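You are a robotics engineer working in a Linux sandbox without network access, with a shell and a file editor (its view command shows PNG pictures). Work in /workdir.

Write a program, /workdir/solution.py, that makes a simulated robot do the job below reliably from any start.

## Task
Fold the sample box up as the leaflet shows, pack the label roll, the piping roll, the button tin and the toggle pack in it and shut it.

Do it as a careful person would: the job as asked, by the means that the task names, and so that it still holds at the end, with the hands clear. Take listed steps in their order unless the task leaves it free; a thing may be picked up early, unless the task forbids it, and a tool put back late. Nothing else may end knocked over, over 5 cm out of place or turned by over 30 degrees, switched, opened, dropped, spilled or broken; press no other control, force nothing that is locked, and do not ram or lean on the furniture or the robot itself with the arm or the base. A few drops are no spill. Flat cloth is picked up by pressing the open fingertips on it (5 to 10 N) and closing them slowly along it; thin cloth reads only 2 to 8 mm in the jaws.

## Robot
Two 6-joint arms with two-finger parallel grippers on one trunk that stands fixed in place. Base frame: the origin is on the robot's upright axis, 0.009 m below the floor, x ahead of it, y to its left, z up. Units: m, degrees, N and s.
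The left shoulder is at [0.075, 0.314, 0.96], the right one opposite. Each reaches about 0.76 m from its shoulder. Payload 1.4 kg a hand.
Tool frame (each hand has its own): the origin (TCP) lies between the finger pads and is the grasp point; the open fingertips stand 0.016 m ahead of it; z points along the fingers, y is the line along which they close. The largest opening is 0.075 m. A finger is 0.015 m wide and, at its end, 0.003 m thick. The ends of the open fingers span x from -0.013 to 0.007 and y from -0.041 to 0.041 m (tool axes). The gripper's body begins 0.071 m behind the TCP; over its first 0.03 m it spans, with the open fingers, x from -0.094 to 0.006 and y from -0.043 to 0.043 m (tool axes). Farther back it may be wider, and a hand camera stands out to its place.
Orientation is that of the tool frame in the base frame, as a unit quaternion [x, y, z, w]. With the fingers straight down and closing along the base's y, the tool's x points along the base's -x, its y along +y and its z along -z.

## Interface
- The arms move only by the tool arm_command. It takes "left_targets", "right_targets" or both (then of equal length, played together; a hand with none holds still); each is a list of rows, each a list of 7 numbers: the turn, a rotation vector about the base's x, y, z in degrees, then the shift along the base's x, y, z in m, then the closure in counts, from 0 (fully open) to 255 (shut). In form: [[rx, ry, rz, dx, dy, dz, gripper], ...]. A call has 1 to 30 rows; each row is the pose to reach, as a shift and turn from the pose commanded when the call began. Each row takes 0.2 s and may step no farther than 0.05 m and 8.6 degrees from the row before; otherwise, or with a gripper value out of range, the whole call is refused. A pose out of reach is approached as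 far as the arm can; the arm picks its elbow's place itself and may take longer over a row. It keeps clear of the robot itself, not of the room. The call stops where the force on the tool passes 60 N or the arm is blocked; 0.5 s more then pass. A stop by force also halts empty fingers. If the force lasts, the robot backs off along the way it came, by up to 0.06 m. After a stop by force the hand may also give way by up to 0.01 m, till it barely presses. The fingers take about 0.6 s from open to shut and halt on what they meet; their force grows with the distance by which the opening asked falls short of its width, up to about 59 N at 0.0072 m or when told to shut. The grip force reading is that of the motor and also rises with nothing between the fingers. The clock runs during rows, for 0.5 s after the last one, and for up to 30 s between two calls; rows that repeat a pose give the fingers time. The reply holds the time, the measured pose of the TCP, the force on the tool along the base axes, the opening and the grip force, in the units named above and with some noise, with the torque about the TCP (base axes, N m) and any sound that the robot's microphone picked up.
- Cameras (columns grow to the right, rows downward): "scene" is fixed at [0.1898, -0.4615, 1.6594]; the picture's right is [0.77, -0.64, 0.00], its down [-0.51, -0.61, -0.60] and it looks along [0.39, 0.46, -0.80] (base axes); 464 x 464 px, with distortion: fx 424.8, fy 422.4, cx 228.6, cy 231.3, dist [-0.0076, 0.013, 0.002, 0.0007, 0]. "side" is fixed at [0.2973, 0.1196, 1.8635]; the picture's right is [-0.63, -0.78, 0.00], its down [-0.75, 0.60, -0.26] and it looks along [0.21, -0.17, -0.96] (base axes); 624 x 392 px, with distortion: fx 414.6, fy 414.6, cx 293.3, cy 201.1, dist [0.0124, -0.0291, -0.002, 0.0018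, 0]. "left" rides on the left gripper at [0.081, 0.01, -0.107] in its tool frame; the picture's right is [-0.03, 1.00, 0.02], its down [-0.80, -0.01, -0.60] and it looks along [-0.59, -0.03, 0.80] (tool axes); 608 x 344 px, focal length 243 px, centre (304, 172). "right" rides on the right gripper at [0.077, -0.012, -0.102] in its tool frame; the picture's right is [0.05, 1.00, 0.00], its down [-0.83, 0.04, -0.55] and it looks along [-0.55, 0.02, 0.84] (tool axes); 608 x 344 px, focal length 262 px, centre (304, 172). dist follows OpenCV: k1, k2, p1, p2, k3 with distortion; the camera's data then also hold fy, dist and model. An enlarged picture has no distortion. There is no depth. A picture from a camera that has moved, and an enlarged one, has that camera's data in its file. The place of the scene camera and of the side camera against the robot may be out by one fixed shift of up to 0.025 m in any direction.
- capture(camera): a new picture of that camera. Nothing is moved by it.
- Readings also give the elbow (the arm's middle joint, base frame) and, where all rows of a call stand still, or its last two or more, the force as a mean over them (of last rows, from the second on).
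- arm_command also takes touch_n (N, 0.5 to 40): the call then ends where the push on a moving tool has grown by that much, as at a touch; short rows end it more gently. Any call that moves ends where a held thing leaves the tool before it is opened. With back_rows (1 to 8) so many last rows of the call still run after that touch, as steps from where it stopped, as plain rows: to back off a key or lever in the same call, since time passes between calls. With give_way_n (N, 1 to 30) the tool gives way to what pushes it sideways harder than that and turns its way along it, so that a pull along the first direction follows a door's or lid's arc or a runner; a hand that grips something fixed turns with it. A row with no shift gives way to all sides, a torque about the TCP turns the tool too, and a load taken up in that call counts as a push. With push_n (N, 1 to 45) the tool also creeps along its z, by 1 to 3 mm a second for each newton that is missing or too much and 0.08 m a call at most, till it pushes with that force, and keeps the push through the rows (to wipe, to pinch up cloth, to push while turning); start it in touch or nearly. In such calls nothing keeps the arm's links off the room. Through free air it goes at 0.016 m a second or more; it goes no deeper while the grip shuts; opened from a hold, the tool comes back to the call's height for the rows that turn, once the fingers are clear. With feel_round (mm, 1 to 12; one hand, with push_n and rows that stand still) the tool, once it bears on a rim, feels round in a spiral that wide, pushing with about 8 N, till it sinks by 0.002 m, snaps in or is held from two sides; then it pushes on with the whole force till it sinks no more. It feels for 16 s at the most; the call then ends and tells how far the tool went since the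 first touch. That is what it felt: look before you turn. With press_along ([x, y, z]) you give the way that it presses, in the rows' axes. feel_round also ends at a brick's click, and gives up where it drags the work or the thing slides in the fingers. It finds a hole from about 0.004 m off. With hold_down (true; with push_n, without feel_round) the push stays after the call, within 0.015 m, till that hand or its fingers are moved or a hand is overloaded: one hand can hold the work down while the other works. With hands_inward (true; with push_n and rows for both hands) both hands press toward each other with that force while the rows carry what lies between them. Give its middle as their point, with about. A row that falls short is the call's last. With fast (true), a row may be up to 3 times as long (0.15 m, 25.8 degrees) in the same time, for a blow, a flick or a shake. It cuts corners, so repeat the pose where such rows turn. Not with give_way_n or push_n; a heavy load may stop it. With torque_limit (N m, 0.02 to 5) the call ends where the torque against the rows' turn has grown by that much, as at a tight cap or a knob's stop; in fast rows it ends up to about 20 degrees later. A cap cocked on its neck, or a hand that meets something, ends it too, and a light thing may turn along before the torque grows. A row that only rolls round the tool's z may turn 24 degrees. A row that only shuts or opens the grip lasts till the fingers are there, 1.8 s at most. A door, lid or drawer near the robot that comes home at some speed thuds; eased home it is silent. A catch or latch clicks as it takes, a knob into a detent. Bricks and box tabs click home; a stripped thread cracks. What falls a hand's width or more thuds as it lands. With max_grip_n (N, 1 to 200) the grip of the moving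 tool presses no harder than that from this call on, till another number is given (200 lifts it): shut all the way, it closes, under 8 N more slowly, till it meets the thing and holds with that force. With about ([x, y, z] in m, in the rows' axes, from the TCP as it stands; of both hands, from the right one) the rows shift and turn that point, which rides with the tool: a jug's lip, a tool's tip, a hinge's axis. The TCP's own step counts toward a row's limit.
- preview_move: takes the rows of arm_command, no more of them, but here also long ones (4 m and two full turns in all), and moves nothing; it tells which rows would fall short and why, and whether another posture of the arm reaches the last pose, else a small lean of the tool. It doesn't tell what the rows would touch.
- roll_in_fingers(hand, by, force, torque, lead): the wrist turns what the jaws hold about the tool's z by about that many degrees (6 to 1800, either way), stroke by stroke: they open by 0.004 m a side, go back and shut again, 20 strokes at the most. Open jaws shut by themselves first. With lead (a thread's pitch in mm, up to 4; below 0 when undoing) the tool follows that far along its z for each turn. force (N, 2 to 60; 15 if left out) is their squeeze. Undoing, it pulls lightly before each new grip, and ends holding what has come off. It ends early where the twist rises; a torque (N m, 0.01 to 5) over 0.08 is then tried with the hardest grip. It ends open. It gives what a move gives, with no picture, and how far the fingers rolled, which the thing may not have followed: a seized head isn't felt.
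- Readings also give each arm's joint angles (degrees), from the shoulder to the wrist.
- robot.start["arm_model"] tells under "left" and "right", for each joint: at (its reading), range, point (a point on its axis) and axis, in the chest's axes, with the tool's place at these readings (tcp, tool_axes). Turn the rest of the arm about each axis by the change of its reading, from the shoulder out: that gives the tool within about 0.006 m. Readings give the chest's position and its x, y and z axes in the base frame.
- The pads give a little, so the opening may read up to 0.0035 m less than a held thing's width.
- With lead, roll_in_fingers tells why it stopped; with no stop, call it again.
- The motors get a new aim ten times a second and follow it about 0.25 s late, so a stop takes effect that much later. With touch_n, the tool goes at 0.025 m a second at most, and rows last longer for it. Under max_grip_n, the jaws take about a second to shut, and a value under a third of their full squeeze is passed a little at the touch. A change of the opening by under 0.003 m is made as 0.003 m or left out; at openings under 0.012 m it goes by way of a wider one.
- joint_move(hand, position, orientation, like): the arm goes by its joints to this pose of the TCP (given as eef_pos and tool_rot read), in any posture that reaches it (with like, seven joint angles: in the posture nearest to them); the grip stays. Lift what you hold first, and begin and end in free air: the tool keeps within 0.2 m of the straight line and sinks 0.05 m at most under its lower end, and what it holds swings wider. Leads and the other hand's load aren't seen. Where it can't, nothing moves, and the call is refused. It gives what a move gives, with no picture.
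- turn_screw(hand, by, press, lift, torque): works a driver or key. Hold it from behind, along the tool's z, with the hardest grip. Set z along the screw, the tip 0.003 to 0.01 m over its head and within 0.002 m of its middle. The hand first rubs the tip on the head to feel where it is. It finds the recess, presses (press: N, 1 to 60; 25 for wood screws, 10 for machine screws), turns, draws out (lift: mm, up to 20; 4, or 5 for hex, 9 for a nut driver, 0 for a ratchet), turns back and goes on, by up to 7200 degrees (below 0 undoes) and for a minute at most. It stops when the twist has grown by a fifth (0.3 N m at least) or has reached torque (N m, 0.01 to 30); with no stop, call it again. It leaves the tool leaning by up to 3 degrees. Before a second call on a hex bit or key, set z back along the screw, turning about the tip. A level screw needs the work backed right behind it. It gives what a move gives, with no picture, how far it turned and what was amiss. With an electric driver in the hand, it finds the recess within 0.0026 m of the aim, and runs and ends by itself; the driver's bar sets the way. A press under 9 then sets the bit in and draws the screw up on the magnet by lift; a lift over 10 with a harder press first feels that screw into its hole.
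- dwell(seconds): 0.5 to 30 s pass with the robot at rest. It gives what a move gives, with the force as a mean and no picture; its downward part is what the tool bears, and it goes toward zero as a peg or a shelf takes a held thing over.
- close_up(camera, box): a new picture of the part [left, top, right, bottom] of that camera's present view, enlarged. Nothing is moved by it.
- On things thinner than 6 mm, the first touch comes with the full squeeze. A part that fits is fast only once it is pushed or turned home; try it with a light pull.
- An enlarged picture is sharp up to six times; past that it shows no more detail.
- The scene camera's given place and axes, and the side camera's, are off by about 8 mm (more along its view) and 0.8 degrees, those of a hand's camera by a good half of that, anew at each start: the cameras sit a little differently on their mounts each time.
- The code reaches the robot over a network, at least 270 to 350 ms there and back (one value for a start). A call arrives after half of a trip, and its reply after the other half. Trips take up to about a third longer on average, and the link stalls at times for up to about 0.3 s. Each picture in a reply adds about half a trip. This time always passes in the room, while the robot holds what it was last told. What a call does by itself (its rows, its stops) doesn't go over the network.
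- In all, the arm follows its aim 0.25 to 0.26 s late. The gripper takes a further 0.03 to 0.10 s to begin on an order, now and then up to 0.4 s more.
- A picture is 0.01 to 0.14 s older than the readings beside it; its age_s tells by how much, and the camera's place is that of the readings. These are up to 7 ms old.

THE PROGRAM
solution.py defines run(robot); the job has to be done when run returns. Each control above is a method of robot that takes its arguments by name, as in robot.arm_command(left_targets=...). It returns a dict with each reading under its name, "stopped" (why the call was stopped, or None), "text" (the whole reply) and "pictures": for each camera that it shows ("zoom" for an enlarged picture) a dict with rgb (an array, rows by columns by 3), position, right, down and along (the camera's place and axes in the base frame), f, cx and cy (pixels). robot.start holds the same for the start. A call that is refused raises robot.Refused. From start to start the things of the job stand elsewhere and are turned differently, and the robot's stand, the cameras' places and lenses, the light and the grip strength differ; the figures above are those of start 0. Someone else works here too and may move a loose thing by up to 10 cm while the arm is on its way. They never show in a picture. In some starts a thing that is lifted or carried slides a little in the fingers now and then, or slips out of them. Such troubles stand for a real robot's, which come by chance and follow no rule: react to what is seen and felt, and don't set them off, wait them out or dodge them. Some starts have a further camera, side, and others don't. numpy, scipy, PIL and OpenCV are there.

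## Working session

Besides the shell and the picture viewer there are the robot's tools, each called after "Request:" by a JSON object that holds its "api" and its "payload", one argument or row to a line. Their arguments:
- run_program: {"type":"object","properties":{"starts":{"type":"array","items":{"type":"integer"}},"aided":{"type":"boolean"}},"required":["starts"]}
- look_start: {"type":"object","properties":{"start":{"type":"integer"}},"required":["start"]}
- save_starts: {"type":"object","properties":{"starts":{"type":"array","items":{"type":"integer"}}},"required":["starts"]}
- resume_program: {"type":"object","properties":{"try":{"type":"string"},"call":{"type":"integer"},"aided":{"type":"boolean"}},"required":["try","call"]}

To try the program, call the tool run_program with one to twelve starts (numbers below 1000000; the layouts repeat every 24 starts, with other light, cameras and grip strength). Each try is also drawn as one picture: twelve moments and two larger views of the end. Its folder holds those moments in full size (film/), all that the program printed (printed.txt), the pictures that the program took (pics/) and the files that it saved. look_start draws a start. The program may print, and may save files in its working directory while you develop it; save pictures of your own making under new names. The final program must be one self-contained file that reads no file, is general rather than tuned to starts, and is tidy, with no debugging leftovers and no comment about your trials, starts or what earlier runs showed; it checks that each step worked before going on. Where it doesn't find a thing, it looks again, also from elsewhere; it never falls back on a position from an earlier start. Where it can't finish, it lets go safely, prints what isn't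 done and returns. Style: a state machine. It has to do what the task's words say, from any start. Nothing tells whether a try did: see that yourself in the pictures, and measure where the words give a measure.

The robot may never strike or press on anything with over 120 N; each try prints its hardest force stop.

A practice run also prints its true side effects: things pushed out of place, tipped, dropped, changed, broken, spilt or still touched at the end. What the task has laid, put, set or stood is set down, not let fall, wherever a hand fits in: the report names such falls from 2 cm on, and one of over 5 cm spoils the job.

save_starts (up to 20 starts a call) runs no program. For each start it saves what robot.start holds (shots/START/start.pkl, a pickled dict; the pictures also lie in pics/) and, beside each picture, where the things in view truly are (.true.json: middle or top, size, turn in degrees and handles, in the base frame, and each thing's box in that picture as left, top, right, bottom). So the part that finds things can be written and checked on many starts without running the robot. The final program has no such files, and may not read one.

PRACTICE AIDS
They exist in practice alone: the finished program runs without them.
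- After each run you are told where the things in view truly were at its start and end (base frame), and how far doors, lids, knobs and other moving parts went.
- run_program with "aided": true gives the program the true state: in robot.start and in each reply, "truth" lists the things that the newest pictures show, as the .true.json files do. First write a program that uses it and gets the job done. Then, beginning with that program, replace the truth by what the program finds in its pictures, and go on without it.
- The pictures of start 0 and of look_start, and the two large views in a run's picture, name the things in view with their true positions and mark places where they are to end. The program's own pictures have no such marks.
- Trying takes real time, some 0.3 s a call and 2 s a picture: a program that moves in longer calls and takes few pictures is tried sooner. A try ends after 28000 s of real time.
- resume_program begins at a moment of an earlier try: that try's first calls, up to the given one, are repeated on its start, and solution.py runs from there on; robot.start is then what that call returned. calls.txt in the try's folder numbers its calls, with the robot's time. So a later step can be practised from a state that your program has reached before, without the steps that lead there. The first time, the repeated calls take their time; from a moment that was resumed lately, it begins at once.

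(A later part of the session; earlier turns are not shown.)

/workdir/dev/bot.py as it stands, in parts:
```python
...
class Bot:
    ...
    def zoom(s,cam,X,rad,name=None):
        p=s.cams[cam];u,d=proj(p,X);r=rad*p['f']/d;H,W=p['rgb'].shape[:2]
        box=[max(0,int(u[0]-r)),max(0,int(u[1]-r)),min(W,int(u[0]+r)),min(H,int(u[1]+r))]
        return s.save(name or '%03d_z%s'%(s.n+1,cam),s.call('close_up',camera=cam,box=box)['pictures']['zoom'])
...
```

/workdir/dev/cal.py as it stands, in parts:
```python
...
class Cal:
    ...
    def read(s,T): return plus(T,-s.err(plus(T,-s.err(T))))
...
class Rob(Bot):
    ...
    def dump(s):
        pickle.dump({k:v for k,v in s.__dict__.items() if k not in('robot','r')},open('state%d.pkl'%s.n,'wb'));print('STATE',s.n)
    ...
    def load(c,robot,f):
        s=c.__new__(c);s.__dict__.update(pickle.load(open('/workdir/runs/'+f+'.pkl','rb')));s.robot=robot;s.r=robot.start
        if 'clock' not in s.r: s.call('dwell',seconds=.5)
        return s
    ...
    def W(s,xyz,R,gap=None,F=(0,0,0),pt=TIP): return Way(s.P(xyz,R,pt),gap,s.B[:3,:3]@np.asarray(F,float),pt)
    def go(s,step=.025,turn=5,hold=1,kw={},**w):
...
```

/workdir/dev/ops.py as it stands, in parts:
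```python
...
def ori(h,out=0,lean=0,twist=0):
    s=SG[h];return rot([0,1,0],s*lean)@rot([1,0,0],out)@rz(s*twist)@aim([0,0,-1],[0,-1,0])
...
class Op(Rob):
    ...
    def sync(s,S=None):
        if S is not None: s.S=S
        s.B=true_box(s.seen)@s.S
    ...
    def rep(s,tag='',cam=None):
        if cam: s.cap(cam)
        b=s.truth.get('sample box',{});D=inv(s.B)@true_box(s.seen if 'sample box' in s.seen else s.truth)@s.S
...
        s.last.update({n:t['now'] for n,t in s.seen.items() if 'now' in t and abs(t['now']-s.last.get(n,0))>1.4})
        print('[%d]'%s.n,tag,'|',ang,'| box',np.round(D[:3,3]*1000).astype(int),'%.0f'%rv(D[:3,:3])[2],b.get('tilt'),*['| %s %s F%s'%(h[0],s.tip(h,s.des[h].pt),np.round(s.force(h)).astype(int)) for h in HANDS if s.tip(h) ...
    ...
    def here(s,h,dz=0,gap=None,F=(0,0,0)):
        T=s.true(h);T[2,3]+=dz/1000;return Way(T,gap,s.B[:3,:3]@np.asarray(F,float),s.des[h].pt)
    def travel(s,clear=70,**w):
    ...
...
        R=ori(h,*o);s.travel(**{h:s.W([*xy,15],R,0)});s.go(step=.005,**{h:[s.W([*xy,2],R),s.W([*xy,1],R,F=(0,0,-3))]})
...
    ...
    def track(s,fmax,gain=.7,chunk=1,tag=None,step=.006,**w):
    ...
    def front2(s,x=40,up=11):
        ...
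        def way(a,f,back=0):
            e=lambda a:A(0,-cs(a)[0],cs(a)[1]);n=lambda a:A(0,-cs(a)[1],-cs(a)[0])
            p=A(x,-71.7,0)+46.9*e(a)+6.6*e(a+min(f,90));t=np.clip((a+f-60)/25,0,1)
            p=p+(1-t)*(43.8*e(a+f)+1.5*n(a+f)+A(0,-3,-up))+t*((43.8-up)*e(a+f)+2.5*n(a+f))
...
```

```bash
cd /workdir && cat dev/ops.py
```

```text
from cal import *
import re
SG={'left':-1,'right':1};OTHER={'left':'right','right':'left'}
def cs(a): return np.cos(np.radians(a)),np.sin(np.radians(a))
def ori(h,out=0,lean=0,twist=0):
    s=SG[h];return rot([0,1,0],s*lean)@rot([1,0,0],out)@rz(s*twist)@aim([0,0,-1],[0,-1,0])
LID=pose([0,.185,0],rz(180))
class Op(Rob):
    def init(s):
        s.des={h:Way(s.at(h),75,np.zeros(3),TIP) for h in HANDS};s.sg={h:np.zeros(6) for h in HANDS};s.S=np.eye(4)
        s.G=pose([0,0,s.B[2,3]],rz(-90))
    def sync(s,S=None):
        if S is not None: s.S=S
        s.B=true_box(s.seen)@s.S
    def clash(s,tag=''):
        a={h+'_targets':[[*map(float,rv(T[:3,:3]@s.cmd[h][:3,:3].T)),*map(float,T[:3,3]-s.cmd[h][:3,3]+A(0,SG[h]*d,0)),0.] for d in np.arange(0,.05,.005)] for h in HANDS for T in [s.at(h)]}
        t=s.robot.preview_move(**a)['text'];s.n+=1;m=re.search(r'row (\d+)',t);print('   clear',tag,m and 10*(int(m[1])-1),m and 'other arm' in t)
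    def rep(s,tag='',cam=None):
        if cam: s.cap(cam)
        b=s.truth.get('sample box',{});D=inv(s.B)@true_box(s.seen if 'sample box' in s.seen else s.truth)@s.S
        ang=' '.join('%s=%.0f'%(''.join(w[0] for w in n.split()),t['now']) for n,t in sorted(s.seen.items()) if 'now' in t and abs(t['now']-s.__dict__.setdefault('last',{}).get(n,0))>1.4)
        s.last.update({n:t['now'] for n,t in s.seen.items() if 'now' in t and abs(t['now']-s.last.get(n,0))>1.4})
        print('[%d]'%s.n,tag,'|',ang,'| box',np.round(D[:3,3]*1000).astype(int),'%.0f'%rv(D[:3,:3])[2],b.get('tilt'),*['| %s %s F%s'%(h[0],s.tip(h,s.des[h].pt),np.round(s.force(h)).astype(int)) for h in HANDS if s.tip(h)[2]<175 and not(s.des[h].F[2]<-10 and h==getattr(s,'holder',None))])
    def GW(s,xyz,R,gap=None,F=(0,0,0),pt=TIP): return Way(s.G@pose(np.asarray(xyz)/1000-R@pt,R),gap,s.G[:3,:3]@np.asarray(F,float),pt)
    def here(s,h,dz=0,gap=None,F=(0,0,0)):
        T=s.true(h);T[2,3]+=dz/1000;return Way(T,gap,s.B[:3,:3]@np.asarray(F,float),s.des[h].pt)
    def travel(s,clear=70,**w):
        out={}
        for h,e in w.items():
            z=s.B[2,3]+(clear+16)/1000;a=s.true(h);b=e.T.copy();a[2,3]=max(a[2,3],z);b[2,3]=max(b[2,3],z)
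            qa,qb=ik(h,a),ik(h,b);O=np.zeros(3);out[h]=[s.here(h),Way(a,None,O,TIP)]
            for t in np.linspace(0,1,7)[1:]:
                T=fk(h,qa+(qb-qa)*t);T[2,3]=max(T[2,3],min(a[2,3],b[2,3]));out[h].append(Way(T,e.gap,O,TIP))
            out[h].append(e)
        return s.go(step=.04,turn=7,**out)
    def park(s,*hs,clear=90): s.travel(clear,**{h:s.GW([SG[h]*400,280,180],ori(h),75) for h in hs})
    def calibrate(s):
        s.park('left','right');c=tf(inv(s.G)@s.B,A(0,.03,0))*1000
        for h in HANDS:
            for i,(d,o) in enumerate((((60,0,150),(10,0,0)),((100,-30,90),(0,0,0)),((60,-20,100),(20,30,0)),((0,-80,110),(0,0,90)),((40,-40,110),(30,10,-40)))):
                p=c+A(SG[h]*d[0],d[1],d[2]);p[1]=min(p[1],410);p[0]=SG[h]*max(SG[h]*p[0],0)
                s.travel(**{h:s.GW(p,ori(h,*o),75)})
                s.look(h,s.tips(h) if i==0 else None)
            s.park(h)
    def pick(s,h,name):
        t=s.truth[name];p=tf(inv(s.G),np.array(t['centre']))*1000;p[2]=5
        yaw=np.degrees(np.arctan2(-(p[0]-SG[h]*300),p[1]-60))
        if name=='toggle pack':
            y=t['yaw']+(0 if t['size'][0]>t['size'][1] else 90);yaw+=(y-yaw+90)%180-90
        s.tilt=np.clip((p[1]-290)*.25,-20,20);R=rz(yaw)@ori(h,s.tilt)
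        s.travel(**{h:s.GW(p+A(0,0,40),R,75)});s.go(step=.01,**{h:s.GW(p,R,75)})
        if 1: s.jaws(h,0,max_grip_n=14);print('pick',name,s.r[h+'_finger_gap'],s.r[h+'_finger_force'],s.r['clock'])
    def jaws(s,h,gap,**kw):
        s.des[h]=s.des[h]._replace(gap=gap);s.play({h:[(s.cmd[h],cnt(gap))]},**kw)
    def put(s,h,way):
        up=way._replace(T=pose([0,0,.02])@way.T);s.travel(**{h:up});g=s.r[h+'_finger_gap']*1000
        s.go(step=.005,**{h:[way,way._replace(F=A(0,0,-2))]});s.jaws(h,g+12 if g>30 else 66,max_grip_n=200)
    def slide(s,h,at,goal,turn,twist,N=6):
        "press on the point at (station mm) and carry it to goal (table mm), turning"
        p=tf(inv(s.G)@s.B,A(*at,1.5)/1000)*1000;g=A(*goal,1.5);d=(g-p)/max(np.linalg.norm(g-p),15,abs(turn)*.6)
        def w(t,dz=0,F=0,mu=0):
            x=p+(g-p)*t+A(0,0,dz)
            return s.GW(x,rz(twist+turn*t)@ori(h,np.clip((x[1]-380)*.25,0,35)*(abs(turn)<60)),75,F=A(0,0,-F)+mu*F*d)
        def st(t): pass
        s.travel(**{h:w(0,15)});st('above');s.go(step=.005,**{h:[w(0),w(0,0,N)]});st('down')
        for k in(0,.5):
            s.go(step=.01,turn=4,**{h:[w(k+t,0,N,.5) for t in np.linspace(0,.5,5)]});st('moved')
        s.go(**{h:[s.here(h),s.here(h,40)]})
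        s.sync();print('slid',tf(inv(s.G)@s.B,A(*at,0)/1000)*1000,rv((inv(s.G)@s.B)[:3,:3])[2])
    def hold(s,h,xy,o=(15,32,0),F=18):
        R=ori(h,*o);s.travel(**{h:s.W([*xy,15],R,0)});s.go(step=.005,**{h:[s.W([*xy,2],R),s.W([*xy,1],R,F=(0,0,-3))]})
        s.go(**{h:s.here(h,F=(0,0,-F))});s.held=s.here(h);s.holder=h;s.anchor=s.real(h,TIP)
    def brace(s,F): return s.held._replace(F=s.B[:3,:3]@np.asarray(F,float))
    def arc(s,hinge,u,R,a,r,fr=0,ft=0,o=0,gap=None,pt=TIP):
        c,n=cs(a);u=A(*u,0);Z=A(0,0,1);e=c*u+n*Z;t=-n*u+c*Z
        return s.W(A(*hinge,0)[:3]+r*e-o*t,R,gap,F=-fr*e+ft*t,pt=pt)
    def real(s,h,pt): return s.tip(h,pt)-.25*s.force(h)
    def polar(s,h,hinge,u,pt,o=0):
        d=s.real(h,pt)-A(*hinge,0)[:3]-(s.real(OTHER[h],TIP)-s.anchor)*A(1,1,0);x,z=d@A(*u,0),d[2];r=np.hypot(x,z);return (np.degrees(np.arctan2(z,x)+o/r)+60)%360-60,r
    def crank(s,h,hinge,u,R,pt,top,fr,ft,ftmax,r0,edge,name,o=0,da=11):
        U=A(*u,0);a,r=s.polar(h,hinge,u,pt,o);log=[];stall=0
        for i in range(30):
            a1=min(a+da,top+4);c,n=cs(a1);f=fr(a1);t=min(ft,.3*max(a1,0));rc=r if edge else r+np.clip(r0-r,-4,4)
            w=s.arc(hinge,u,R(a1),a1,rc,f,t,o,pt=pt);w=w._replace(T=pose(w.F*.00025)@w.T)
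            s.go(step=.005,**{h:w,OTHER[h]:s.brace(U*.4*(f*c+t*n)-A(0,0,20))})
            b,r=s.polar(h,hinge,u,pt,o);F=s.force(h);c,n=cs(b)
            log.append('%.0f/%.0f r%.0f f%.0f,%.1f'%(b,s.truth[name]['now'],r,-F@(c*U+A(0,0,n)),F@(-n*U+A(0,0,c))))
            if edge and (np.linalg.norm(F)<4 or b-a>45): print('  slipped',log);return False
            stall+=(ft>=ftmax or b>125) and b-a<2.5;ft=np.clip(ft+np.clip((a1-b)*.09,-2.5,1),1,ftmax)
            a=b
            if a>top or stall>=2: break
        print('  crank',' | '.join(log));return True
    def lift(s,h,hinge,u,L,R,top,name,fr=lambda a:np.interp(a,[15,25,45],[11,13,12]),fmax=8,da=11):
        pt=TIP-R.T@A(*u,0)*.002;U=A(*u,0);e=A(*hinge,0)[:3]+L*U
        s.travel(**{h:s.W(e+8*U+A(0,0,10),R,0,pt=pt)})
        s.go(step=.004,**{h:[s.W(e+8*U-A(0,0,1.5),R,F=(0,0,-1.5),pt=pt),s.W(e-A(0,0,1.5),R,F=-6*U-A(0,0,1.5),pt=pt),s.W(e-A(0,0,1.5),R,F=-7*U-A(0,0,3),pt=pt)]});s.rep('at edge')
        s.go(**{h:s.here(h,F=-fr(0)*U),OTHER[h]:s.brace(.4*fr(0)*U-A(0,0,20))})
        ok=s.crank(h,hinge,u,lambda a:R,pt,top,fr,.44*fmax,fmax,L,True,name,0,da)
        if ok: s.go(hold=10,**{h:s.here(h,F=.8*s.force(h))})
        s.go(step=.008,**{h:[s.here(h),s.here(h,30)]});s.rep('released')
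    def side(s,h,x=86.45,L=47.45,top=150,name=' side'):
        g=SG[h];s.travel(**{k:s.W([SG[k]*150,0,70],ori(k,5,10),0) for k in HANDS});s.hold(OTHER[h],(-g*15,0),(15,38,0))
        s.lift(h,(g*x,0),(g,0),L,ori(h,5),42,h+name);s.over(h,(g*x,0),(g,0),L,lambda a:ori(h,5,np.interp(a,[60,130],[45,15])),top,h+name)
    def over(s,h,hinge,u,L,R,top,name,fmax=8):
        U=A(*u,0);e=A(*hinge,0)[:3];r=.62*L;pt=TIP
        s.go(**{h:[s.W(e+(L+12)*U+A(0,0,L+15),R(130)),s.W(e+(L+8)*U+A(0,0,6),R(0))]})
        s.go(step=.005,**{h:[s.arc(hinge,u,R(0),20,r,o=2),s.arc(hinge,u,R(0),45,r,0,2,2)]});s.rep('under')
        s.crank(h,hinge,u,R,pt,top,lambda a:0,3,fmax,r,False,name,2,15)
        s.call('dwell',seconds=5)
        s.go(step=.008,**{h:[s.arc(hinge,u,R(max(a,90)),a,r+3,0,0,3) for a in np.linspace(min(top,150)-10,50,6)]});s.rep('released')
    def ready(s): s.travel(**{k:s.W([SG[k]*150,0,70],ori(k,5,10),0) for k in HANDS})
    def ear(s,h,f,top=143):
        g=SG[h];H=A(g*87.5,f*68.25,22);r=27 if f>0 else 20
        def w(a,gap,b=None,dz=0):
            c,n=cs(a);return s.W(H+r*A(-g*n,f*c,0)+A(0,0,dz),rz(g*f*(a if b is None else b)+(180 if f<0 else 0))@ori(h,np.interp(a,[40,120],[18,0])*(f>0)),gap)
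        a0=25 if f<0 else 0
        s.travel(**{h:w(0,40,a0)});s.rep('ear in')
        s.go(**{h:[w(a0*t,40-35*t,a0) for t in np.linspace(0,1,6)]});s.rep('ear grip')
        s.go(**{h:[w(a,5) for a in np.linspace(a0,70,5)]});s.rep('ear70')
        s.go(**{h:[w(a,5) for a in np.linspace(70,top,5)]});s.rep('ear top');s.call('dwell',seconds=5)
        s.go(**{h:[w(a,5) for a in np.linspace(top,80,5)]+[w(80,30),w(80,30),w(80,30,dz=45)]});s.rep('ear rel')
    def ears(s,h):
        s.ready();s.hold(OTHER[h],(-SG[h]*50,0),(10,22,0),12);s.sync();s.ear(h,-1);s.ear(h,1)
    def front1(s):
        s.ready();s.hold('left',(-35,25),(15,30,0));s.sync()
        s.lift('right',(15,-71.7),(0,-1),97.3,ori('right',0,0,90),36,'front wall',lambda a:6.5,4.5,7)
    def track(s,fmax,gain=.7,chunk=1,tag=None,step=.006,**w):
        "follow the ways, learning the force that it takes"
        if not hasattr(s,'extra'): s.extra={h:np.zeros(3) for h in HANDS}
        n=len(next(iter(w.values())))
        for i in range(0,n,chunk):
            s.go(step=step,**{h:[e._replace(F=e.F+s.extra[h],T=pose((e.F+s.extra[h])*.00025)@e.T) for e in v[i:i+chunk]] for h,v in w.items()})
            for h,v in w.items():
                e=v[i:i+chunk][-1];J=jac(h,s.q(h),e.pt)[:3];K=inv(J@np.diag(1/KP)@J.T)
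                d=tf(s.des[h].T,e.pt)-tf(s.at(h),e.pt);F=s.extra[h]+gain*K@d;s.extra[h]=F*min(1,fmax/np.linalg.norm(F))
            if tag: s.rep('%s%d %s'%(tag,i,np.round(tf(inv(s.B)@e.T,e.pt)*1000).astype(int)))
    def front2(s,x=40,up=11):
        h='right';R=ori(h,0,0,90);k=(R.T@A(0,1,0))[1];s.extra={h:np.zeros(3) for h in HANDS}
        def way(a,f,back=0):
            e=lambda a:A(0,-cs(a)[0],cs(a)[1]);n=lambda a:A(0,-cs(a)[1],-cs(a)[0])
            p=A(x,-71.7,0)+46.9*e(a)+6.6*e(a+min(f,90));t=np.clip((a+f-60)/25,0,1)
            p=p+(1-t)*(43.8*e(a+f)+1.5*n(a+f)+A(0,-3,-up))+t*((43.8-up)*e(a+f)+2.5*n(a+f))
            gap=np.interp(a,[30,70],[0,45]) if f<90 else p[1]-1.2+73.2+np.interp(f,[90,105,125],[8,6,0])
            l=np.interp(a,[15,45],[20,0]);return s.W(np.maximum(p-A(0,back-up*cs(l)[1],0),A(-999,-999,0)),rot([1,0,0],l)@R,gap,pt=TIP+A(0,k*(gap/2+1.2),0)/1000)
        a=s.truth['front wall']['now'];f=s.truth['wall top']['now']+s.truth['inner wall']['now']
        s.travel(80,right=way(a,f,10));s.go(step=.005,right=way(a,f)._replace(F=s.B[:3,1]*2));s.rep('on edge');s.extra[h]=s.B[:3,1]*3
        s.track(12,tag='up',right=[way(t,22) for t in np.linspace(a,90,10)[1:]]+[way(92,25)]);s.clash();s.dump()
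        s.track(14,tag='top',right=[way(90,t) for t in np.arange(45,181,15)]);s.clash();s.dump()
        s.cap('right','r1');s.jaws(h,0,max_grip_n=20);s.rep('squeezed');print(s.r['right_finger_gap']);s.call('dwell',seconds=4)
        s.go(right=s.here(h));s.jaws(h,40,max_grip_n=200);s.rep('open');s.go(right=s.here(h,70));s.rep('up');s.cap('right','r2')
```

```bash
cd /workdir && cat dev/cal.py dev/bot.py dev/kin.py; cat solution.py; cat last
```

```text
from flat import *
inv=np.linalg.inv
def se(x): return pose(x[:3],Ro.from_rotvec(x[3:]).as_matrix())
def skew(v): return np.array([[0,-v[2],v[1]],[v[2],0,-v[0]],[-v[1],v[0],0]])
def diff(a,b): return np.r_[a[:3,3]-b[:3,3],np.radians(rv(a[:3,:3]@b[:3,:3].T))]
def plus(T,e): return pose(T[:3,3]+e[:3],Ro.from_rotvec(e[3:]).as_matrix()@T[:3,:3])
class Cal:
    """Gaussian process for true-minus-read tool pose"""
    def __init__(s,h): s.h=h;s.X=[];s.Y=[];s.N=[];s.w=None
    def feat(s,T):
        q=ik(s.h,T);_,p,a=fk(s.h,q,True);J=np.r_[np.cross(a,T[:3,3]-p).T,a.T]*np.pi/180
        Jb=np.eye(6);Jb[:3,3:]=-skew(T[:3,3]-p[0])
        F=np.hstack([J*A(1,1,1,2,2,2),J*gravity(s.h,q)*A(0,.1,.2,1,2,0),Jb*A(.003,.003,.003,.005,.005,.005)])
        return q,J,F,T
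    def k(s,a,b):
        d=a[0]-b[0];K=a[2]@b[2].T+(a[1]*(A(.15,.15,.15,.3,.3,.3)**2*np.exp(-.5*(d/30)**2)))@b[1].T
        return K
    def add(s,Tread,Ttrue,cov=None):
        f=s.feat(Tread);s.X.append(f);s.Y.append(diff(Ttrue,Tread));s.N.append(np.diag(A(.0005,.0005,.0005,.004,.004,.004)**2)+(0 if cov is None else cov))
        n=len(s.X);K=np.block([[s.k(a,b)+(s.N[i] if i==j else 0) for j,b in enumerate(s.X)] for i,a in enumerate(s.X)])
        s.w=np.linalg.solve(K,np.hstack(s.Y)).reshape(n,6)
    def err(s,T):
        if s.w is None: return np.zeros(6)
        f=s.feat(T);return sum(s.k(f,x)@w for x,w in zip(s.X,s.w))
    def true(s,T): return plus(T,s.err(T))
    def read(s,T): return plus(T,-s.err(plus(T,-s.err(T))))
TIP=A(.001,0,.016)
from collections import namedtuple
Way=namedtuple('Way','T gap F pt')
KP=A(80,80,80,10,10,10)
def cnt(gap): return 255*(1-gap/75)
class Rob(Bot):
    def __init__(s,robot):
        super().__init__(robot);s.cal={h:Cal(h) for h in HANDS};s.shift={h:np.zeros(3) for h in HANDS};s.bias={h:np.zeros(6) for h in HANDS}
        s.mount={h:inv(s.at(h))@cam_pose(s.cams[h]) for h in HANDS if h in s.cams}
        if 'sample box' in s.truth: s.B=true_box(s.seen,True)
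    def dump(s):
        pickle.dump({k:v for k,v in s.__dict__.items() if k not in('robot','r')},open('state%d.pkl'%s.n,'wb'));print('STATE',s.n)
    @classmethod
    def load(c,robot,f):
        s=c.__new__(c);s.__dict__.update(pickle.load(open('/workdir/runs/'+f+'.pkl','rb')));s.robot=robot;s.r=robot.start
        if 'clock' not in s.r: s.call('dwell',seconds=.5)
        return s
    def true(s,h): return s.cal[h].true(s.at(h))
    def tip(s,h,pt=TIP): return tf(inv(s.B)@s.true(h),pt)*1000
    def tips(s,h):
        p=s.cap(h);gap=s.r[h+'_finger_gap'];t=find_tips(p,s.mount[h],gap)
        s.shift[h]=mount_shift(p,s.mount[h],gap,t)[0];print('shift',h,s.shift[h]*1000);return p
    def look(s,h,p=None):
        p=p or s.cap(h);Tr=cam_pose(p)@inv(s.mount[h]);m=pose(s.shift[h])@s.mount[h]
        T0=s.cal[h].true(Tr)
        M,inf=fit_flat(p,inv(T0@m)@s.B,mask=finger_mask(p['rgb']),**({} if s.cal[h].w is None else dict(ranges=(20,12,8,5,3,3),prior=(.005,.02))))
        C=s.B@inv(M);T=C@inv(m)
        G=np.zeros((6,6));G[:3,:3]=G[3:,3:]=C[:3,:3];G[:3,3:]=-skew(T[:3,3]-C[:3,3])@C[:3,:3];cov=G@inf['cov']@G.T*9
        s.cal[h].add(Tr,T,cov);print('   look',h,inf['n'],inf['N'],'innov',(T-T0)[:3,3]*1000,'sd',np.sqrt(np.diag(cov))[:3]*1000,'tip',tf(inv(s.B)@T,TIP)*1000)
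    def P(s,xyz,R,pt=TIP):
        "tool pose with point pt at xyz (mm, box frame)"
        return s.B@pose(np.asarray(xyz)/1000-R@pt,R)
    def q(s,h): return ik(h,s.at(h))
    def ff(s,h,W,sg):
        q=ik(h,W.T);g=np.abs(gravity(h,q));band=A(.3,.3+.11*g[1],.62,.5+.4*g[3],.55,.5)
        return fk(h,q+sg*band+A(0,-.17,-.13,0,0,0)+np.degrees(jac(h,q,W.pt)[:3].T@W.F/KP)),cnt(W.gap)
    def W(s,xyz,R,gap=None,F=(0,0,0),pt=TIP): return Way(s.P(xyz,R,pt),gap,s.B[:3,:3]@np.asarray(F,float),pt)
    def go(s,step=.025,turn=5,hold=1,kw={},**w):
        if not hasattr(s,'des'): s.des={h:Way(s.at(h),75,np.zeros(3),TIP) for h in HANDS};s.sg={h:np.zeros(6) for h in HANDS}
        w={h:(v if isinstance(v,list) else [v]) for h,v in w.items()};path={h:[s.des[h]] for h in w}
        for k in range(max(len(v) for v in w.values())):
            cur={h:path[h][-1] for h in w};nx={}
            for h,v in w.items():
                e=v[min(k,len(v)-1)];nx[h]=Way(s.cal[h].read(e.T),cur[h].gap if e.gap is None else e.gap,e.F,e.pt)
            n=max(int(np.ceil(max(np.linalg.norm(nx[h].T[:3,3]-cur[h].T[:3,3])/step,np.linalg.norm(rv(nx[h].T[:3,:3]@cur[h].T[:3,:3].T))/turn,np.linalg.norm(nx[h].F-cur[h].F)/2.5,1e-6))) for h in w)
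            for h in w:
                a,b=cur[h],nx[h];path[h]+=[Way(blend(a.T,b.T,t),a.gap+(b.gap-a.gap)*t,a.F+(b.F-a.F)*t,b.pt) for t in np.arange(1,n+1)/n]
        rows={}
        for h,P in path.items():
            Q=np.array([ik(h,e.T) for e in P]);Q[0]=s.q(h);rows[h]=[];mm=[margin(h,e.T) for e in P]
            if min(mm)<0: print('  !reach',h,int(np.argmin(mm)),len(mm),Q[int(np.argmin(mm))]);raise SystemExit
            ref=Q[0].copy();sg=np.zeros(6)
            for i in range(1,len(P)):
                d=Q[i]-ref;mv=abs(d)>.1;sg[mv]=np.sign(d[mv]);ref[mv]=Q[i][mv];rows[h].append(s.ff(h,P[i],sg))
            s.des[h]=P[-1];s.sg[h]=sg
        out={h:[] for h in w};cur={h:(s.cmd[h],s.grip[h]) for h in w}
        for i in range(len(P)-1):
            n=max(int(np.ceil(max(np.linalg.norm((rows[h][i][0]-cur[h][0])[:3,3])/.049,np.linalg.norm(rv(rows[h][i][0][:3,:3]@cur[h][0][:3,:3].T))/7.5,1e-6))) for h in w)
            for h in w: out[h]+=[(blend(cur[h][0],rows[h][i][0],t),rows[h][i][1]) for t in np.arange(1,n+1)/n];cur[h]=rows[h][i]
        return s.play({h:v+[v[-1]]*hold for h,v in out.items()},**kw)
    def force(s,h):
        "force the tip exerts, box frame"
        q=s.q(h);g=np.abs(gravity(h,q));band=A(.3,.3+.11*g[1],.62,.5+.4*g[3],.55,.5)
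        lag=ik(h,s.cmd[h])-q-A(0,-.17,-.13,0,0,0)-s.sg[h]*band;w=1/(band*KP)
        return s.B[:3,:3].T@np.linalg.lstsq(jac(h,q,s.des[h].pt)[:3].T*w[:,None],np.radians(lag)*KP*w,rcond=None)[0]
    def rep(s,tag='',cam=None):
        if cam: s.cap(cam)
        b=s.truth.get('sample box',{})
        print('[%d]'%s.n,tag,'|',s.angles(),'| box',tf(inv(s.B),np.array(b['centre']))*1000,b.get('yaw'),b.get('tilt'),*['| %s %s F%s'%(h[0],s.tip(h,s.des[h].pt),s.force(h)) for h in HANDS])
import pickle,time
from kin import *
from PIL import Image
np.set_printoptions(precision=1,suppress=True,linewidth=200)
HANDS=('left','right')
DOWN=np.diag([-1.,1,-1])
def proj(p,X):
    d=np.asarray(X)-p['position']; z=d@p['along']
    return np.stack([p['cx']+p['f']*(d@p['right'])/z,p['cy']+p.get('fy',p['f'])*(d@p['down'])/z],-1),z
def read_pose(r,h): return pose(r[h+'_eef_pos'],Ro.from_quat(r[h+'_tool_rot']).as_matrix())
def blend(a,b,t):
    return pose(a[:3,3]*(1-t)+b[:3,3]*t,Ro.from_rotvec(rv(b[:3,:3]@a[:3,:3].T)*t,degrees=True).as_matrix()@a[:3,:3])
class Bot:
    def __init__(s,robot):
        s.robot=robot;s.r=robot.start;s.n=0
        s.cmd={h:read_pose(s.r,h) for h in HANDS};s.grip={h:0 for h in HANDS}
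        s.cams=dict(s.r['pictures']);s.truth={};s.note(s.r)
    def note(s,r):
        s.seen={t['name'].replace('sample box ',''):t for t in r.get('truth',[])}
        s.truth.update(s.seen)
    def call(s,f,**k):
        r=getattr(s.robot,f)(**k);s.n+=1;s.note(r)
        if 'clock' in r: s.r=r
        return r
    def at(s,h): return read_pose(s.r,h)
    def play(s,rows,**kw):
        n=max(len(v) for v in rows.values())
        rows={h:v+[v[-1]]*(n-len(v)) for h,v in rows.items()}
        for i in range(0,n,30):
            a={h+'_targets':[[*map(float,rv(T[:3,:3]@s.cmd[h][:3,:3].T)),*map(float,T[:3,3]-s.cmd[h][:3,3]),float(g)] for T,g in v[i:i+30]] for h,v in rows.items()}
            r=s.call('arm_command',**a,**kw)
            for h,v in rows.items(): s.cmd[h],s.grip[h]=v[i:i+30][-1]
            ex=[l for l in r['text'].split('\n') if not l.startswith(('left_','right_','chest','clock','left joints','right joints','stops so far','stopped'))]
            if ex or r['stopped']: print('  #',s.n,str(r['stopped'])[:90],ex)
            if 'out of reach' in r['text']: raise SystemExit
            if r['stopped']:
                for h in rows: s.cmd[h]=s.at(h)
                return r
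        return r
    def move(s,step=.025,turn=7,hold=0,kw={},**w):
        w={h:(v if isinstance(v,list) else [v]) for h,v in w.items()}
        m=max(len(v) for v in w.values())
        cur={h:(s.cmd[h],s.grip[h]) for h in w};rows={h:[] for h in w}
        for k in range(m):
            nx={}
            for h,v in w.items():
                e=v[min(k,len(v)-1)];nx[h]=e if isinstance(e,tuple) else (e,cur[h][1])
            n=max(int(np.ceil(max(np.linalg.norm(nx[h][0][:3,3]-cur[h][0][:3,3])/step,np.linalg.norm(rv(nx[h][0][:3,:3]@cur[h][0][:3,:3].T))/turn,1e-6))) for h in w)
            for h in w: rows[h]+=[(blend(cur[h][0],nx[h][0],(i+1)/n),cur[h][1]+(nx[h][1]-cur[h][1])*(i+1)/n) for i in range(n)]
            cur=nx
        for h in w:
            rows[h]+=[rows[h][-1]]*hold
            mm=[margin(h,T) for T,_ in rows[h]]
            if min(mm)<0: print('  !reach',h,int(np.argmin(mm)),len(mm),ik(h,rows[h][int(np.argmin(mm))][0]))
        return s.play(rows,**kw)
    def save(s,name,p):
        p=dict(p);p['truth']=dict(s.truth);p['read']={h:s.at(h) for h in HANDS};p['cmd']=dict(s.cmd);p['r']={k:v for k,v in s.r.items() if k not in('pictures','truth')}
        pickle.dump(p,open(name+'.pkl','wb'));Image.fromarray(p['rgb']).save(name+'.png');return p
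    def cap(s,cam,name=None):
        p=s.call('capture',camera=cam)['pictures'][cam];s.cams[cam]=p
        return s.save(name or '%03d_%s'%(s.n,cam),p)
    def zoom(s,cam,X,rad,name=None):
        p=s.cams[cam];u,d=proj(p,X);r=rad*p['f']/d;H,W=p['rgb'].shape[:2]
        box=[max(0,int(u[0]-r)),max(0,int(u[1]-r)),min(W,int(u[0]+r)),min(H,int(u[1]+r))]
        return s.save(name or '%03d_z%s'%(s.n+1,cam),s.call('close_up',camera=cam,box=box)['pictures']['zoom'])
    def angles(s): return ' '.join('%s=%.0f'%(n,t['now']) for n,t in sorted(s.seen.items()) if 'now' in t and abs(t['now'])>.4)
    def show(s,tag=''):
        b=s.truth.get('sample box',{})
        print('[%d]'%s.n,tag,'|',s.angles(),'| box',b.get('centre'),b.get('yaw'),b.get('tilt'))
        for h in HANDS: print('     ',h[0],'lag',(s.at(h)[:3,3]-s.cmd[h][:3,3])*1000,rv(s.at(h)[:3,:3]@s.cmd[h][:3,:3].T),'F',s.r[h+'_contact_force'],'gap %.1f'%(1000*s.r[h+'_finger_gap']))
PARTS={'left side':(-110.2,0),'right side':(110.2,0),'front wall':(0,-95.2),'back wall':(0,95.1),'lid':(0,184.9),'lid flap':(0,270.7),'inner wall':(0,-148.3),'wall top':(0,-122),
'left front ear':(-110,-97.4),'right front ear':(110,-97.4),'left back ear':(-110,94.85),'right back ear':(110,94.85),'left lid wing':(-99.5,188.4),'right lid wing':(99.5,188.4),'sample box':(0,0)}
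PIV={'left side':(-86.45,0),'right side':(86.45,0),'front wall':(0,-71.7),'back wall':(0,71.7)}
def true_box(T,flat=False):
    a=[(0,0)];b=[T['sample box']['centre'][:2]]
    for n,t in T.items():
        if n in PIV: a.append(PIV[n]);b.append(t['pivot'][:2])
        if flat and n in PARTS: a.append(PARTS[n]);b.append(t['centre'][:2])
    a=np.array(a)@[1,1j]/1000;b=np.array(b)@[1,1j];y0=np.radians(T['sample box']['yaw'])
    k=np.sum((b-b.mean())*np.conj(a-a.mean()))+.003*np.exp(1j*y0);k/=abs(k);c=b.mean()-k*a.mean()
    return pose([c.real,c.imag,T['sample box']['centre'][2]],rz(np.degrees(np.angle(k))))
def aim(z,x):
    z=unit(z);y=unit(np.cross(z,x));return np.c_[np.cross(y,z),y,z]
def jac(h,q,pt=np.zeros(3)):
    T,p,a=fk(h,q,True);return np.r_[np.cross(a,T[:3,3]+T[:3,:3]@pt-p).T,a.T]
def read_q(r,h):
    T=read_pose(r,h);q=ik(h,T);return q
import numpy as np
from scipy.spatial.transform import Rotation as Ro
A=lambda *v: np.array(v,float)
def unit(v): v=np.asarray(v,float); return v/np.linalg.norm(v)
def rot(ax,deg): return Ro.from_rotvec(unit(ax)*np.radians(deg)).as_matrix()
def rz(d): return rot([0,0,1],d)
def rv(R): return Ro.from_matrix(R).as_rotvec(degrees=True)
def pose(p,R=np.eye(3)):
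    T=np.eye(4);T[:3,:3]=R;T[:3,3]=p;return T
def fk_model(m,q):
    T=np.eye(4)
    for j in range(7):
        if j==2: continue
        R=rot(m['axis'][j],q[j]-m['at'][j]);p=np.array(m['point'][j]);T=T@pose(p-R@p,R)
    T=T@pose(m['tcp'],np.array(m['tool_axes']).T);T[2,3]+=.96
    return T
L1,L2,L3,L4,OFF=.264,np.hypot(.245,.06),.0739,.1662,.0445
BEND=np.degrees(np.arctan2(.06,.245))
LIM=A([-148,173],[-88,118],[2,175],[-88,88],[2,178],[-118,118])
def ik(hand,T,full=False):
    s=1 if hand=='left' else -1
    x,z=T[:3,0],T[:3,2]
    W=T[:3,3]-OFF*x-L4*z-A(.06,.3*s,.96)
    az=np.arctan2(W[1],W[0]);r=A(np.cos(az),np.sin(az),0);n=A(-r[1],r[0],0)
    d=unit(z-(z@n)*n);P=W-L3*d
    u,w=P@r-.02,P[2];D=np.hypot(u,w)
    c=(D*D-L1*L1-L2*L2)/(2*L1*L2)
    e=np.arccos(np.clip(c,-1,1))
    q2=np.degrees(np.arctan2(u,w)-np.arctan2(L2*np.sin(e),L1+L2*np.cos(e)))
    q3=np.degrees(e)+BEND
    q4=np.degrees(np.arctan2(d@r,d[2]))%360-q2-q3
    q5=90+s*np.degrees(np.arcsin(z@n))
    a5=np.cross(n,d)
    q6=-s*np.degrees(np.arctan2(np.cross(a5,x)@z,a5@x))
    q=A(-s*np.degrees(az),q2,q3,q4,q5,q6)
    if c>1: q[2]=-1000*(D-L1-L2)
    if full:
        B=A(.06,.3*s,.96);E=B+.02*r+L1*(np.sin(np.radians(q2))*r+np.cos(np.radians(q2))*A(0,0,1))
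        return q,dict(S=B+.02*r,E=E,P=P+B,W=W+B,n=n,a5=a5,d=d,B=B)
    return q
def margin(hand,T):
    q=ik(hand,T);m=np.minimum(q-LIM[:,0],LIM[:,1]-q);m[2]=min(q[2]-25,m[2]);return m.min()
def _ry(a): c,s=np.cos(a),np.sin(a);return np.array([[c,0,s],[0,1,0],[-s,0,c]])
def _rz(a): c,s=np.cos(a),np.sin(a);return np.array([[c,-s,0],[s,c,0],[0,0,1]])
def _rx(a): c,s=np.cos(a),np.sin(a);return np.array([[1,0,0],[0,c,-s],[0,s,c]])
def fk(hand,q,full=False):
    s=1 if hand=='left' else -1;q=np.radians(q)
    B=A(.06,.3*s,.96);R1=_rz(-s*q[0]);S=B+.02*R1[:,0]
    E=S+L1*(R1@_ry(q[1]))[:,2];P=E+L2*(R1@_ry(q[1]+q[2]-np.radians(BEND)))[:,2]
    R4=R1@_ry(q[1]+q[2]+q[3]);W=P+L3*R4[:,2]
    R=R4@_rx(-s*(q[4]-np.pi/2))@_rz(-s*q[5])
    T=pose(W+L4*R[:,2]+OFF*R[:,0],R)
    if full: return T,np.array([B,S,E,P,W,W]),np.array([[0,0,-s],R1[:,1],R1[:,1],R1[:,1],-s*R4[:,0],-s*R[:,2]])
    return T
def gravity(hand,q):
    T,p,a=fk(hand,q,True);g=A(0,0,-9.81)
    m=[(1,1.4,(p[1]+p[2])/2),(2,1.0,(p[2]+p[3])/2),(3,.45,p[4]),(4,.4,p[4]),(5,.6,p[4]+.075*T[:3,2]+.003*T[:3,0])]
    return np.array([sum(np.cross(c-p[j],w*g)@a[j] for k,w,c in m if k>=j) for j in range(6)])
import sys;sys.path.insert(0,'/workdir/dev')
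from ops import *
def run(robot):
    sys.stdout=open('log.txt','w',1)
    b=Op.load(robot,'029_start2/state179')
    b.go(right=b.here('right',10));b.travel(right=b.W([80,-140,90],ori('right',0,0,90)));b.hold('left',(-25,20),(0,40,0),15);b.sync();b.dump();b.front2();b.dump()
#!/bin/bash
ls -dt /workdir/runs/* | head -1
```

```bash
cd /workdir && cat runs/030_start2/log.txt | cut -c1-220; ls runs/030_start2 runs/030_start2/film; cat dev/flat.py
```

```text
STATE 184
[186] on edge | bw=7 lbe=63 ls=89 | box [0 0 0] -0 7 | r [  38.8 -164.2    1.5] F[0 1 1]
[187] up0 [  40 -161   22] | fw=4 iw=3 wt=17 | box [0 0 2] 0 8 | r [  38.8 -156.9   22.5] F[0 2 0]
[188] up1 [  40 -154   37] | fw=11 iw=6 wt=22 | box [0 0 2] 0 8 | r [  39.3 -148.6   38.2] F[0 1 0]
[189] up2 [  40 -146   51] | fw=15 iw=8 wt=25 | box [0 0 2] 0 8 | r [  39.3 -144.3   50.5] F[0 1 1]
[190] up3 [  40 -135   63] | fw=22 iw=10 wt=27 | box [0 1 2] 0 8 | r [  40.1 -135.4   62.8] F[0 1 2]
[191] up4 [  40 -120   72] | fw=34 lbe=60 ls=87 | box [0 1 2] 0 8 | r [  40.2 -120.7   73.5] F[0 1 1]
[192] up5 [  40 -104   79] | fw=46 lbe=58 lfe=85 | box [0 1 1] 0 7 | r [  40.9 -103.1   79.8] F[0 1 1]
[193] up6 [ 40 -89  84] | fw=56 lbe=57 lfe=86 rfe=82 rs=82 wt=26 | box [0 1 0] 0 6 | r [ 40.8 -90.3  82.6] F[0 1 1]
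[194] up7 [ 40 -74  85] | fw=69 iw=6 rfe=85 wt=22 | box [0 1 0] 0 6 | r [ 40.9 -75.3  85.6] F[0 2 1]
[195] up8 [ 40 -59  84] | fw=82 lfe=89 rfe=88 | box [0 1 0] 0 6 | r [ 41.  -58.5  85.5] F[0 2 1]
[196] up9 [ 40 -54  83] | fw=86 ls=89 | box [0 1 0] 0 6 | r [ 40.8 -54.1  84.2] F[0 2 1]
   clear  None None
STATE 197
[198] top0 [ 40 -46  77] | fw=91 rfe=92 | box [ 0  1 -1] 0 6 | r [ 40.7 -47.   81.1] F[0 2 0]
[199] top1 [ 40 -39  69] | bw=5 iw=10 lbe=55 rfe=94 wt=33 | box [ 1  1 -2] 1 5 | r [ 40.8 -41.9  73.7] F[ 0  3 -3]
[200] top2 [ 40 -34  60] | bw=3 ls=91 rfe=98 wt=53 | box [ 1  2 -5] 1 3 | r [ 40.7 -37.1  60.6] F[ 0  4 -4]
[201] top3 [ 40 -32  49] | bw=0 lbe=57 wt=61 | box [ 0 10 -8] 3 0 | r [ 41.2 -28.1  51.3] F[-1  3 -3]
[202] top4 [ 40 -33  41] | iw=13 rs=85 wt=69 | box [ 0 10 -8] 3 0 | r [ 39.8 -27.5  46.4] F[-1  3 -6]
[203] top5 [ 40 -35  33] | iw=23 rfe=96 rs=87 wt=75 | box [ 0 10 -8] 3 0 | r [ 40.4 -27.9  39.2] F[-1  3 -7]
[204] top6 [ 40 -40  25] | iw=26 rfe=92 rs=90 wt=98 | box [-1 10 -8] 3 0 | r [ 38.9 -30.9  26.4] F[-1  2 -9]
  # 205 stopped in row 3 (right hand): the held thing left the tool; the commanded pose is now the []
[205] top7 [ 40 -47  20] | iw=28 rfe=90 | box [-1 10 -8] 3 0 | r [ 38.8 -33.1  28. ] F[1 0 0]
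[206] top8 [ 40 -54  16] | iw=48 lbe=62 | box [ 1 14 -8] 1 0 | r [ 36.6 -39.8  24.2] F[ -1   1 -12]
[207] top9 [ 40 -63  14] | fw=89 iw=61 | box [ 1 14 -8] 1 0 | r [ 36.8 -47.   23.3] F[ -1   0 -15]
   clear  40 True
STATE 208
[210] squeezed |  | box [ 1 14 -8] 1 0 | r [ 36.7 -47.   23.4] F[ -1   0 -14]
0.0141
[213] open | fw=85 iw=43 wt=82 | box [ 1 14 -8] 1 0 | r [ 37.9 -42.   28.9] F[ 0  0 -1]
[214] up | fw=52 iw=34 rfe=84 rs=86 wt=57 | box [ 1 14 -8] 1 0 | r [ 36.9 -40.4 100.9] F[0 0 0]
STATE 215
runs/030_start2:
calls.txt
film
film.png
log.txt
pics
printed.txt
r1.pkl
r1.png
r2.pkl
r2.png
solution.py
state184.pkl
state197.pkl
state208.pkl
state215.pkl

runs/030_start2/film:
00_426s.png
01_426s.png
02_449s.png
03_449s.png
04_474s.png
05_474s.png
06_500s.png
07_500s.png
08_527s.png
09_527s.png
10_552s.png
11_552s.png
import cv2
from bot import *
from scipy.ndimage import map_coordinates,gaussian_filter1d
HALF=[(0,-169),(30.5,-169),(31.5,-171.5),(64,-171.5),(65,-169),(81.2,-169),(84,-125.2),(84,-118.6),(88.3,-118.6),(88.3,-76),(86.5,-71.7),(86.5,-68.3),(90,-68.3),(90,-126.7),(122,-126.7),(132,-107.4),(132,-68.3),(133.9,-68.3),
(133.9,68.3),(132,68.3),(132,102.5),(122,121.5),(90,121.5),(90,68.3),(86.6,68.3),(86.6,118.3),(83,118.3),(83,125),(91,127.5),(99,133),(107,143),(121,167),(121,229),(83,243),(83,251.5),(77,251.5),(65.5,289.7),(0,289.7)]
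SLOT=[(29.3,-67),(29.3,-62.3),(66.3,-62.3),(66.3,-67),(29.3,-67)]
OUT=np.array(HALF+[(-x,y) for x,y in HALF[-2:0:-1]],float)/1000
def samples():
    P=[];N=[];I=[]
    k=0
    for L in (HALF,SLOT):
        for a,b in zip(L[:-1],L[1:]):
            a=np.array(a,float);b=np.array(b,float);l=np.linalg.norm(b-a);k+=1
            if l<7: continue
            if abs(a[0]-b[0])<.1 and 86<a[0]<91: continue
            d=(b-a)/l
            for t in np.linspace(2.5,l-2.5,max(1,int(l/3))):
                for s in(1,-1):
                    p=a+d*t;P.append((s*p[0],p[1],1.5));N.append((s*d[1],-d[0],0));I.append(k)
    return np.array(P)/1000,np.array(N),np.array(I)
EP,EN,EI=samples()
def cam_pose(p):
    u,_,v=np.linalg.svd(np.c_[p['right'],p['down'],p['along']]);return pose(p['position'],u@v)
def pix(p,Xc):
    x=Xc[...,0]/Xc[...,2];y=Xc[...,1]/Xc[...,2]
    if 'dist' in p:
        k1,k2,p1,p2,k3=p['dist'];r=x*x+y*y;g=1+k1*r+k2*r*r+k3*r**3
        x,y=x*g+2*p1*x*y+p2*(r+2*x*x),y*g+p1*(r+2*y*y)+2*p2*x*y
    return np.stack([p['cx']+p['f']*x,p['cy']+p.get('fy',p['f'])*y],-1)-.5
def tf(T,X): return X@T[:3,:3].T+T[:3,3]
def cardness(rgb):
    f=rgb.astype('f4');c=f[...,0]-f[...,1]
    return c
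def finger_mask(rgb):
    f=rgb.astype('f4');m=(f.max(2)<95).astype('u1')
    m=cv2.morphologyEx(m,cv2.MORPH_OPEN,np.ones((4,4),'u1'))
    n,l=cv2.connectedComponents(m);ids=np.unique(l[-3]);m=np.isin(l,ids[ids>0])
    return cv2.dilate(m.astype('u1'),np.ones((9,9),'u1'))>0
def fit_flat(p,M,ranges=(40,30,20,12,8,5,3,3),prior=(.02,.1),mask=None):
    """M: box in camera"""
    c=cardness(p['rgb']);H,W=c.shape;M0=M.copy()
    for rg in ranges:
        X=tf(M,EP);u=pix(p,X);tn=pix(p,tf(M,EP+1e-4*np.cross([0,0,1],EN)))-u;tn/=np.linalg.norm(tn,axis=1)[:,None]
        n=np.c_[tn[:,1],-tn[:,0]];n*=np.sign(((pix(p,tf(M,EP+1e-4*EN))-u)*n).sum(1))[:,None]
        ts=np.arange(-rg-2,rg+2.1,.5);U=u[:,None]+ts[None,:,None]*n[:,None]
        v=map_coordinates(c,[U[...,1],U[...,0]],order=1,mode='nearest')
        g=-gaussian_filter1d(v,2,axis=1,order=1)*2
        bad=(U[...,0]<2)|(U[...,0]>W-3)|(U[...,1]<2)|(U[...,1]>H-3)
        if mask is not None: bad|=map_coordinates(mask,[U[...,1],U[...,0]],order=0)
        g[bad]=0;g[:,:3]=0;g[:,-3:]=0
        k=np.clip(np.argmax(g*np.exp(-.5*(ts/rg)**2),1),1,len(ts)-2);i=np.arange(len(k))
        a,b,d=g[i,k-1],g[i,k],g[i,k+1];ok=(b>4)&(a>0)&(d>0)&(X[:,2]>.02)
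        t=ts[k]+.5*np.clip(.5*(a-d)/np.minimum(a-2*b+d,-1e-6),-1,1);tg=u+t[:,None]*n
        for it in range(4):
            X=tf(M,EP[ok]);u=pix(p,X);r=((tg[ok]-u)*n[ok]).sum(1)
            J=np.stack([((pix(p,X+1e-6*(np.eye(3)[j] if j<3 else np.cross(np.eye(3)[j-3],X)))-u)*n[ok]).sum(1)/1e-6 for j in range(6)],1)
            w=1/(1+(r/(rg/5))**2)**1.5/(rg/5)**2
            D=M@np.linalg.inv(M0);e=np.r_[D[:3,3],np.radians(rv(D[:3,:3]))];L=np.diag(1/np.repeat(prior,3)**2)
            Hs=J.T@(J*w[:,None]);dx=np.linalg.solve(Hs+L,J.T@(w*r)-L@e)
            M=pose(dx[:3],Ro.from_rotvec(dx[3:]).as_matrix())@M
    mmpp=1e-4/np.abs(((pix(p,tf(M,EP+1e-4*EN))-pix(p,tf(M,EP)))*n).sum(1))[ok]
    return M,dict(n=int((abs(r)<1).sum()),N=len(r),rms=np.median(abs(r)),cov=np.linalg.inv(Hs+L),H=Hs,res=r*mmpp*1000,idx=EI[ok],r=r)
def draw(p,M):
    im=p['rgb'].copy();X=tf(M,EP)
    for u in pix(p,X[X[:,2]>.02]): cv2.circle(im,tuple(np.round(np.clip(u,-99,9999)).astype(int)),1,(255,0,255),-1)
    return im
def find_tips(p,mount,gap):
    """pixels of both fingertips; mount: camera in tool"""
    M=np.linalg.inv(mount);g=p['rgb'].astype('f4').max(2);out=[]
    for s in(-1,1):
        P=A(.006,s*(gap/2+.0013),.016)
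        xs=np.arange(-.016,.016,1e-4);zs=np.arange(-.04,.035,2e-4)
        X=P+zs[:,None,None]*A(0,0,1)+xs[None,:,None]*A(0,1,0)
        U=pix(p,tf(M,X)).astype('f4');im=cv2.remap(g,U[...,0],U[...,1],cv2.INTER_CUBIC)
        lo,hi=np.percentile(im[:20],8),np.median(im[-150:])
        for it in range(2):
            m=cv2.morphologyEx((im<(lo+hi)/2).astype('u1'),cv2.MORPH_OPEN,cv2.getStructuringElement(cv2.MORPH_ELLIPSE,(11,11)))
            n,l,st,_=cv2.connectedComponentsWithStats(m);ids=[i for i in np.unique(l[0]) if i]
            if not ids: return None
            m=l==max(ids,key=lambda i:st[i,4]);top=np.nonzero(m.any(1))[0].max()
            if top<60 or top>len(zs)-20: return None
            c=np.nonzero(m[top-25:top-8])[1].mean();w=m[top-25:top-8].sum()/17
            lo=np.median(im[top-55:top-25][m[top-55:top-25]]);a=im[top-20:top+18,max(0,int(c)-35):int(c)+35];hi=np.percentile(a,65)
        if not 15<w<62: return None
        rows=np.arange(top-110,top-20);gr=s*gaussian_filter1d(im,5,axis=1,order=1);e=[]
        for r in rows:
            k=np.nonzero(m[r])[0][-1 if s>0 else 0];a=max(0,k-10);e.append(a+np.argmax(gr[r,a:k+11]))
        e=np.array(e);k=np.ones(len(e),bool)
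        for it in range(3): co=np.polyfit(rows[k]-(top-65),e[k],1);k=abs(np.polyval(co,rows-(top-65))-e)<6-1.5*it
        if k.mean()<.7: return None
        out.append(pix(p,tf(M,P+A(0,xs[0]+co[1]*1e-4-s*.003,zs[top]))))
    return np.array(out)
def mount_shift(p,mount,gap,tips,half=.0019):
    Am=[];bm=[]
    for s,u in zip((-1,1),tips):
        d=unit(mount[:3,:3]@A((u[0]+.5-p['cx'])/p['f'],(u[1]+.5-p['cy'])/p['f'],1));Q=np.eye(3)-np.outer(d,d)
        Am.append(Q);bm.append(Q@(A(.006,s*(gap/2+half),.016)-mount[:3,3]))
    x=np.linalg.lstsq(np.vstack(Am),np.hstack(bm),rcond=None)[0]
    return x,(Am[0]@x-bm[0])
```

View /workdir/runs/030_start2/r2.png

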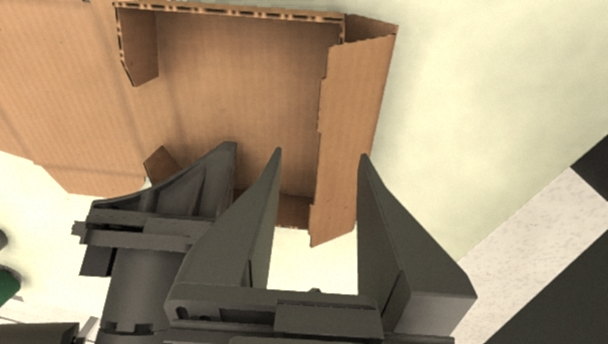

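```bash
cd /workdir && python3 - <<'E'
s=open('dev/ops.py').read()
i=s.index("        s.track(12,tag='up'")
s=s[:i]+'''        s.track(12,right=[way(t,22) for t in np.linspace(a,90,10)[1:]]+[way(92,25)]);s.rep('up');s.dump()
        s.track(7,tag='top',right=[way(90,t) for t in np.arange(45,151,15)]);s.dump()
'''
open('dev/ops.py','w').write(s)
E
cat > solution.py <<'E'
import sys;sys.path.insert(0,'/workdir/dev')
from ops import *
def run(robot):
    sys.stdout=open('log.txt','w',1)
    b=Op.load(robot,'029_start2/state179')
    b.go(right=b.here('right',10));b.travel(right=b.W([80,-140,90],ori('right',0,0,90)));b.hold('left',(-25,-3),(0,40,0),20);b.sync();b.rep('held');b.dump();b.front2()
    print(b.r['right_finger_gap'],b.r['right_finger_force']);b.cap('left','l1');b.zoom('left',tf(b.B,A(0,-.06,.02)),.08,'l2')
    for n in('inner wall','wall top','front wall','right front ear'): print(b.truth[n])
E
```

```text
(no output)
```

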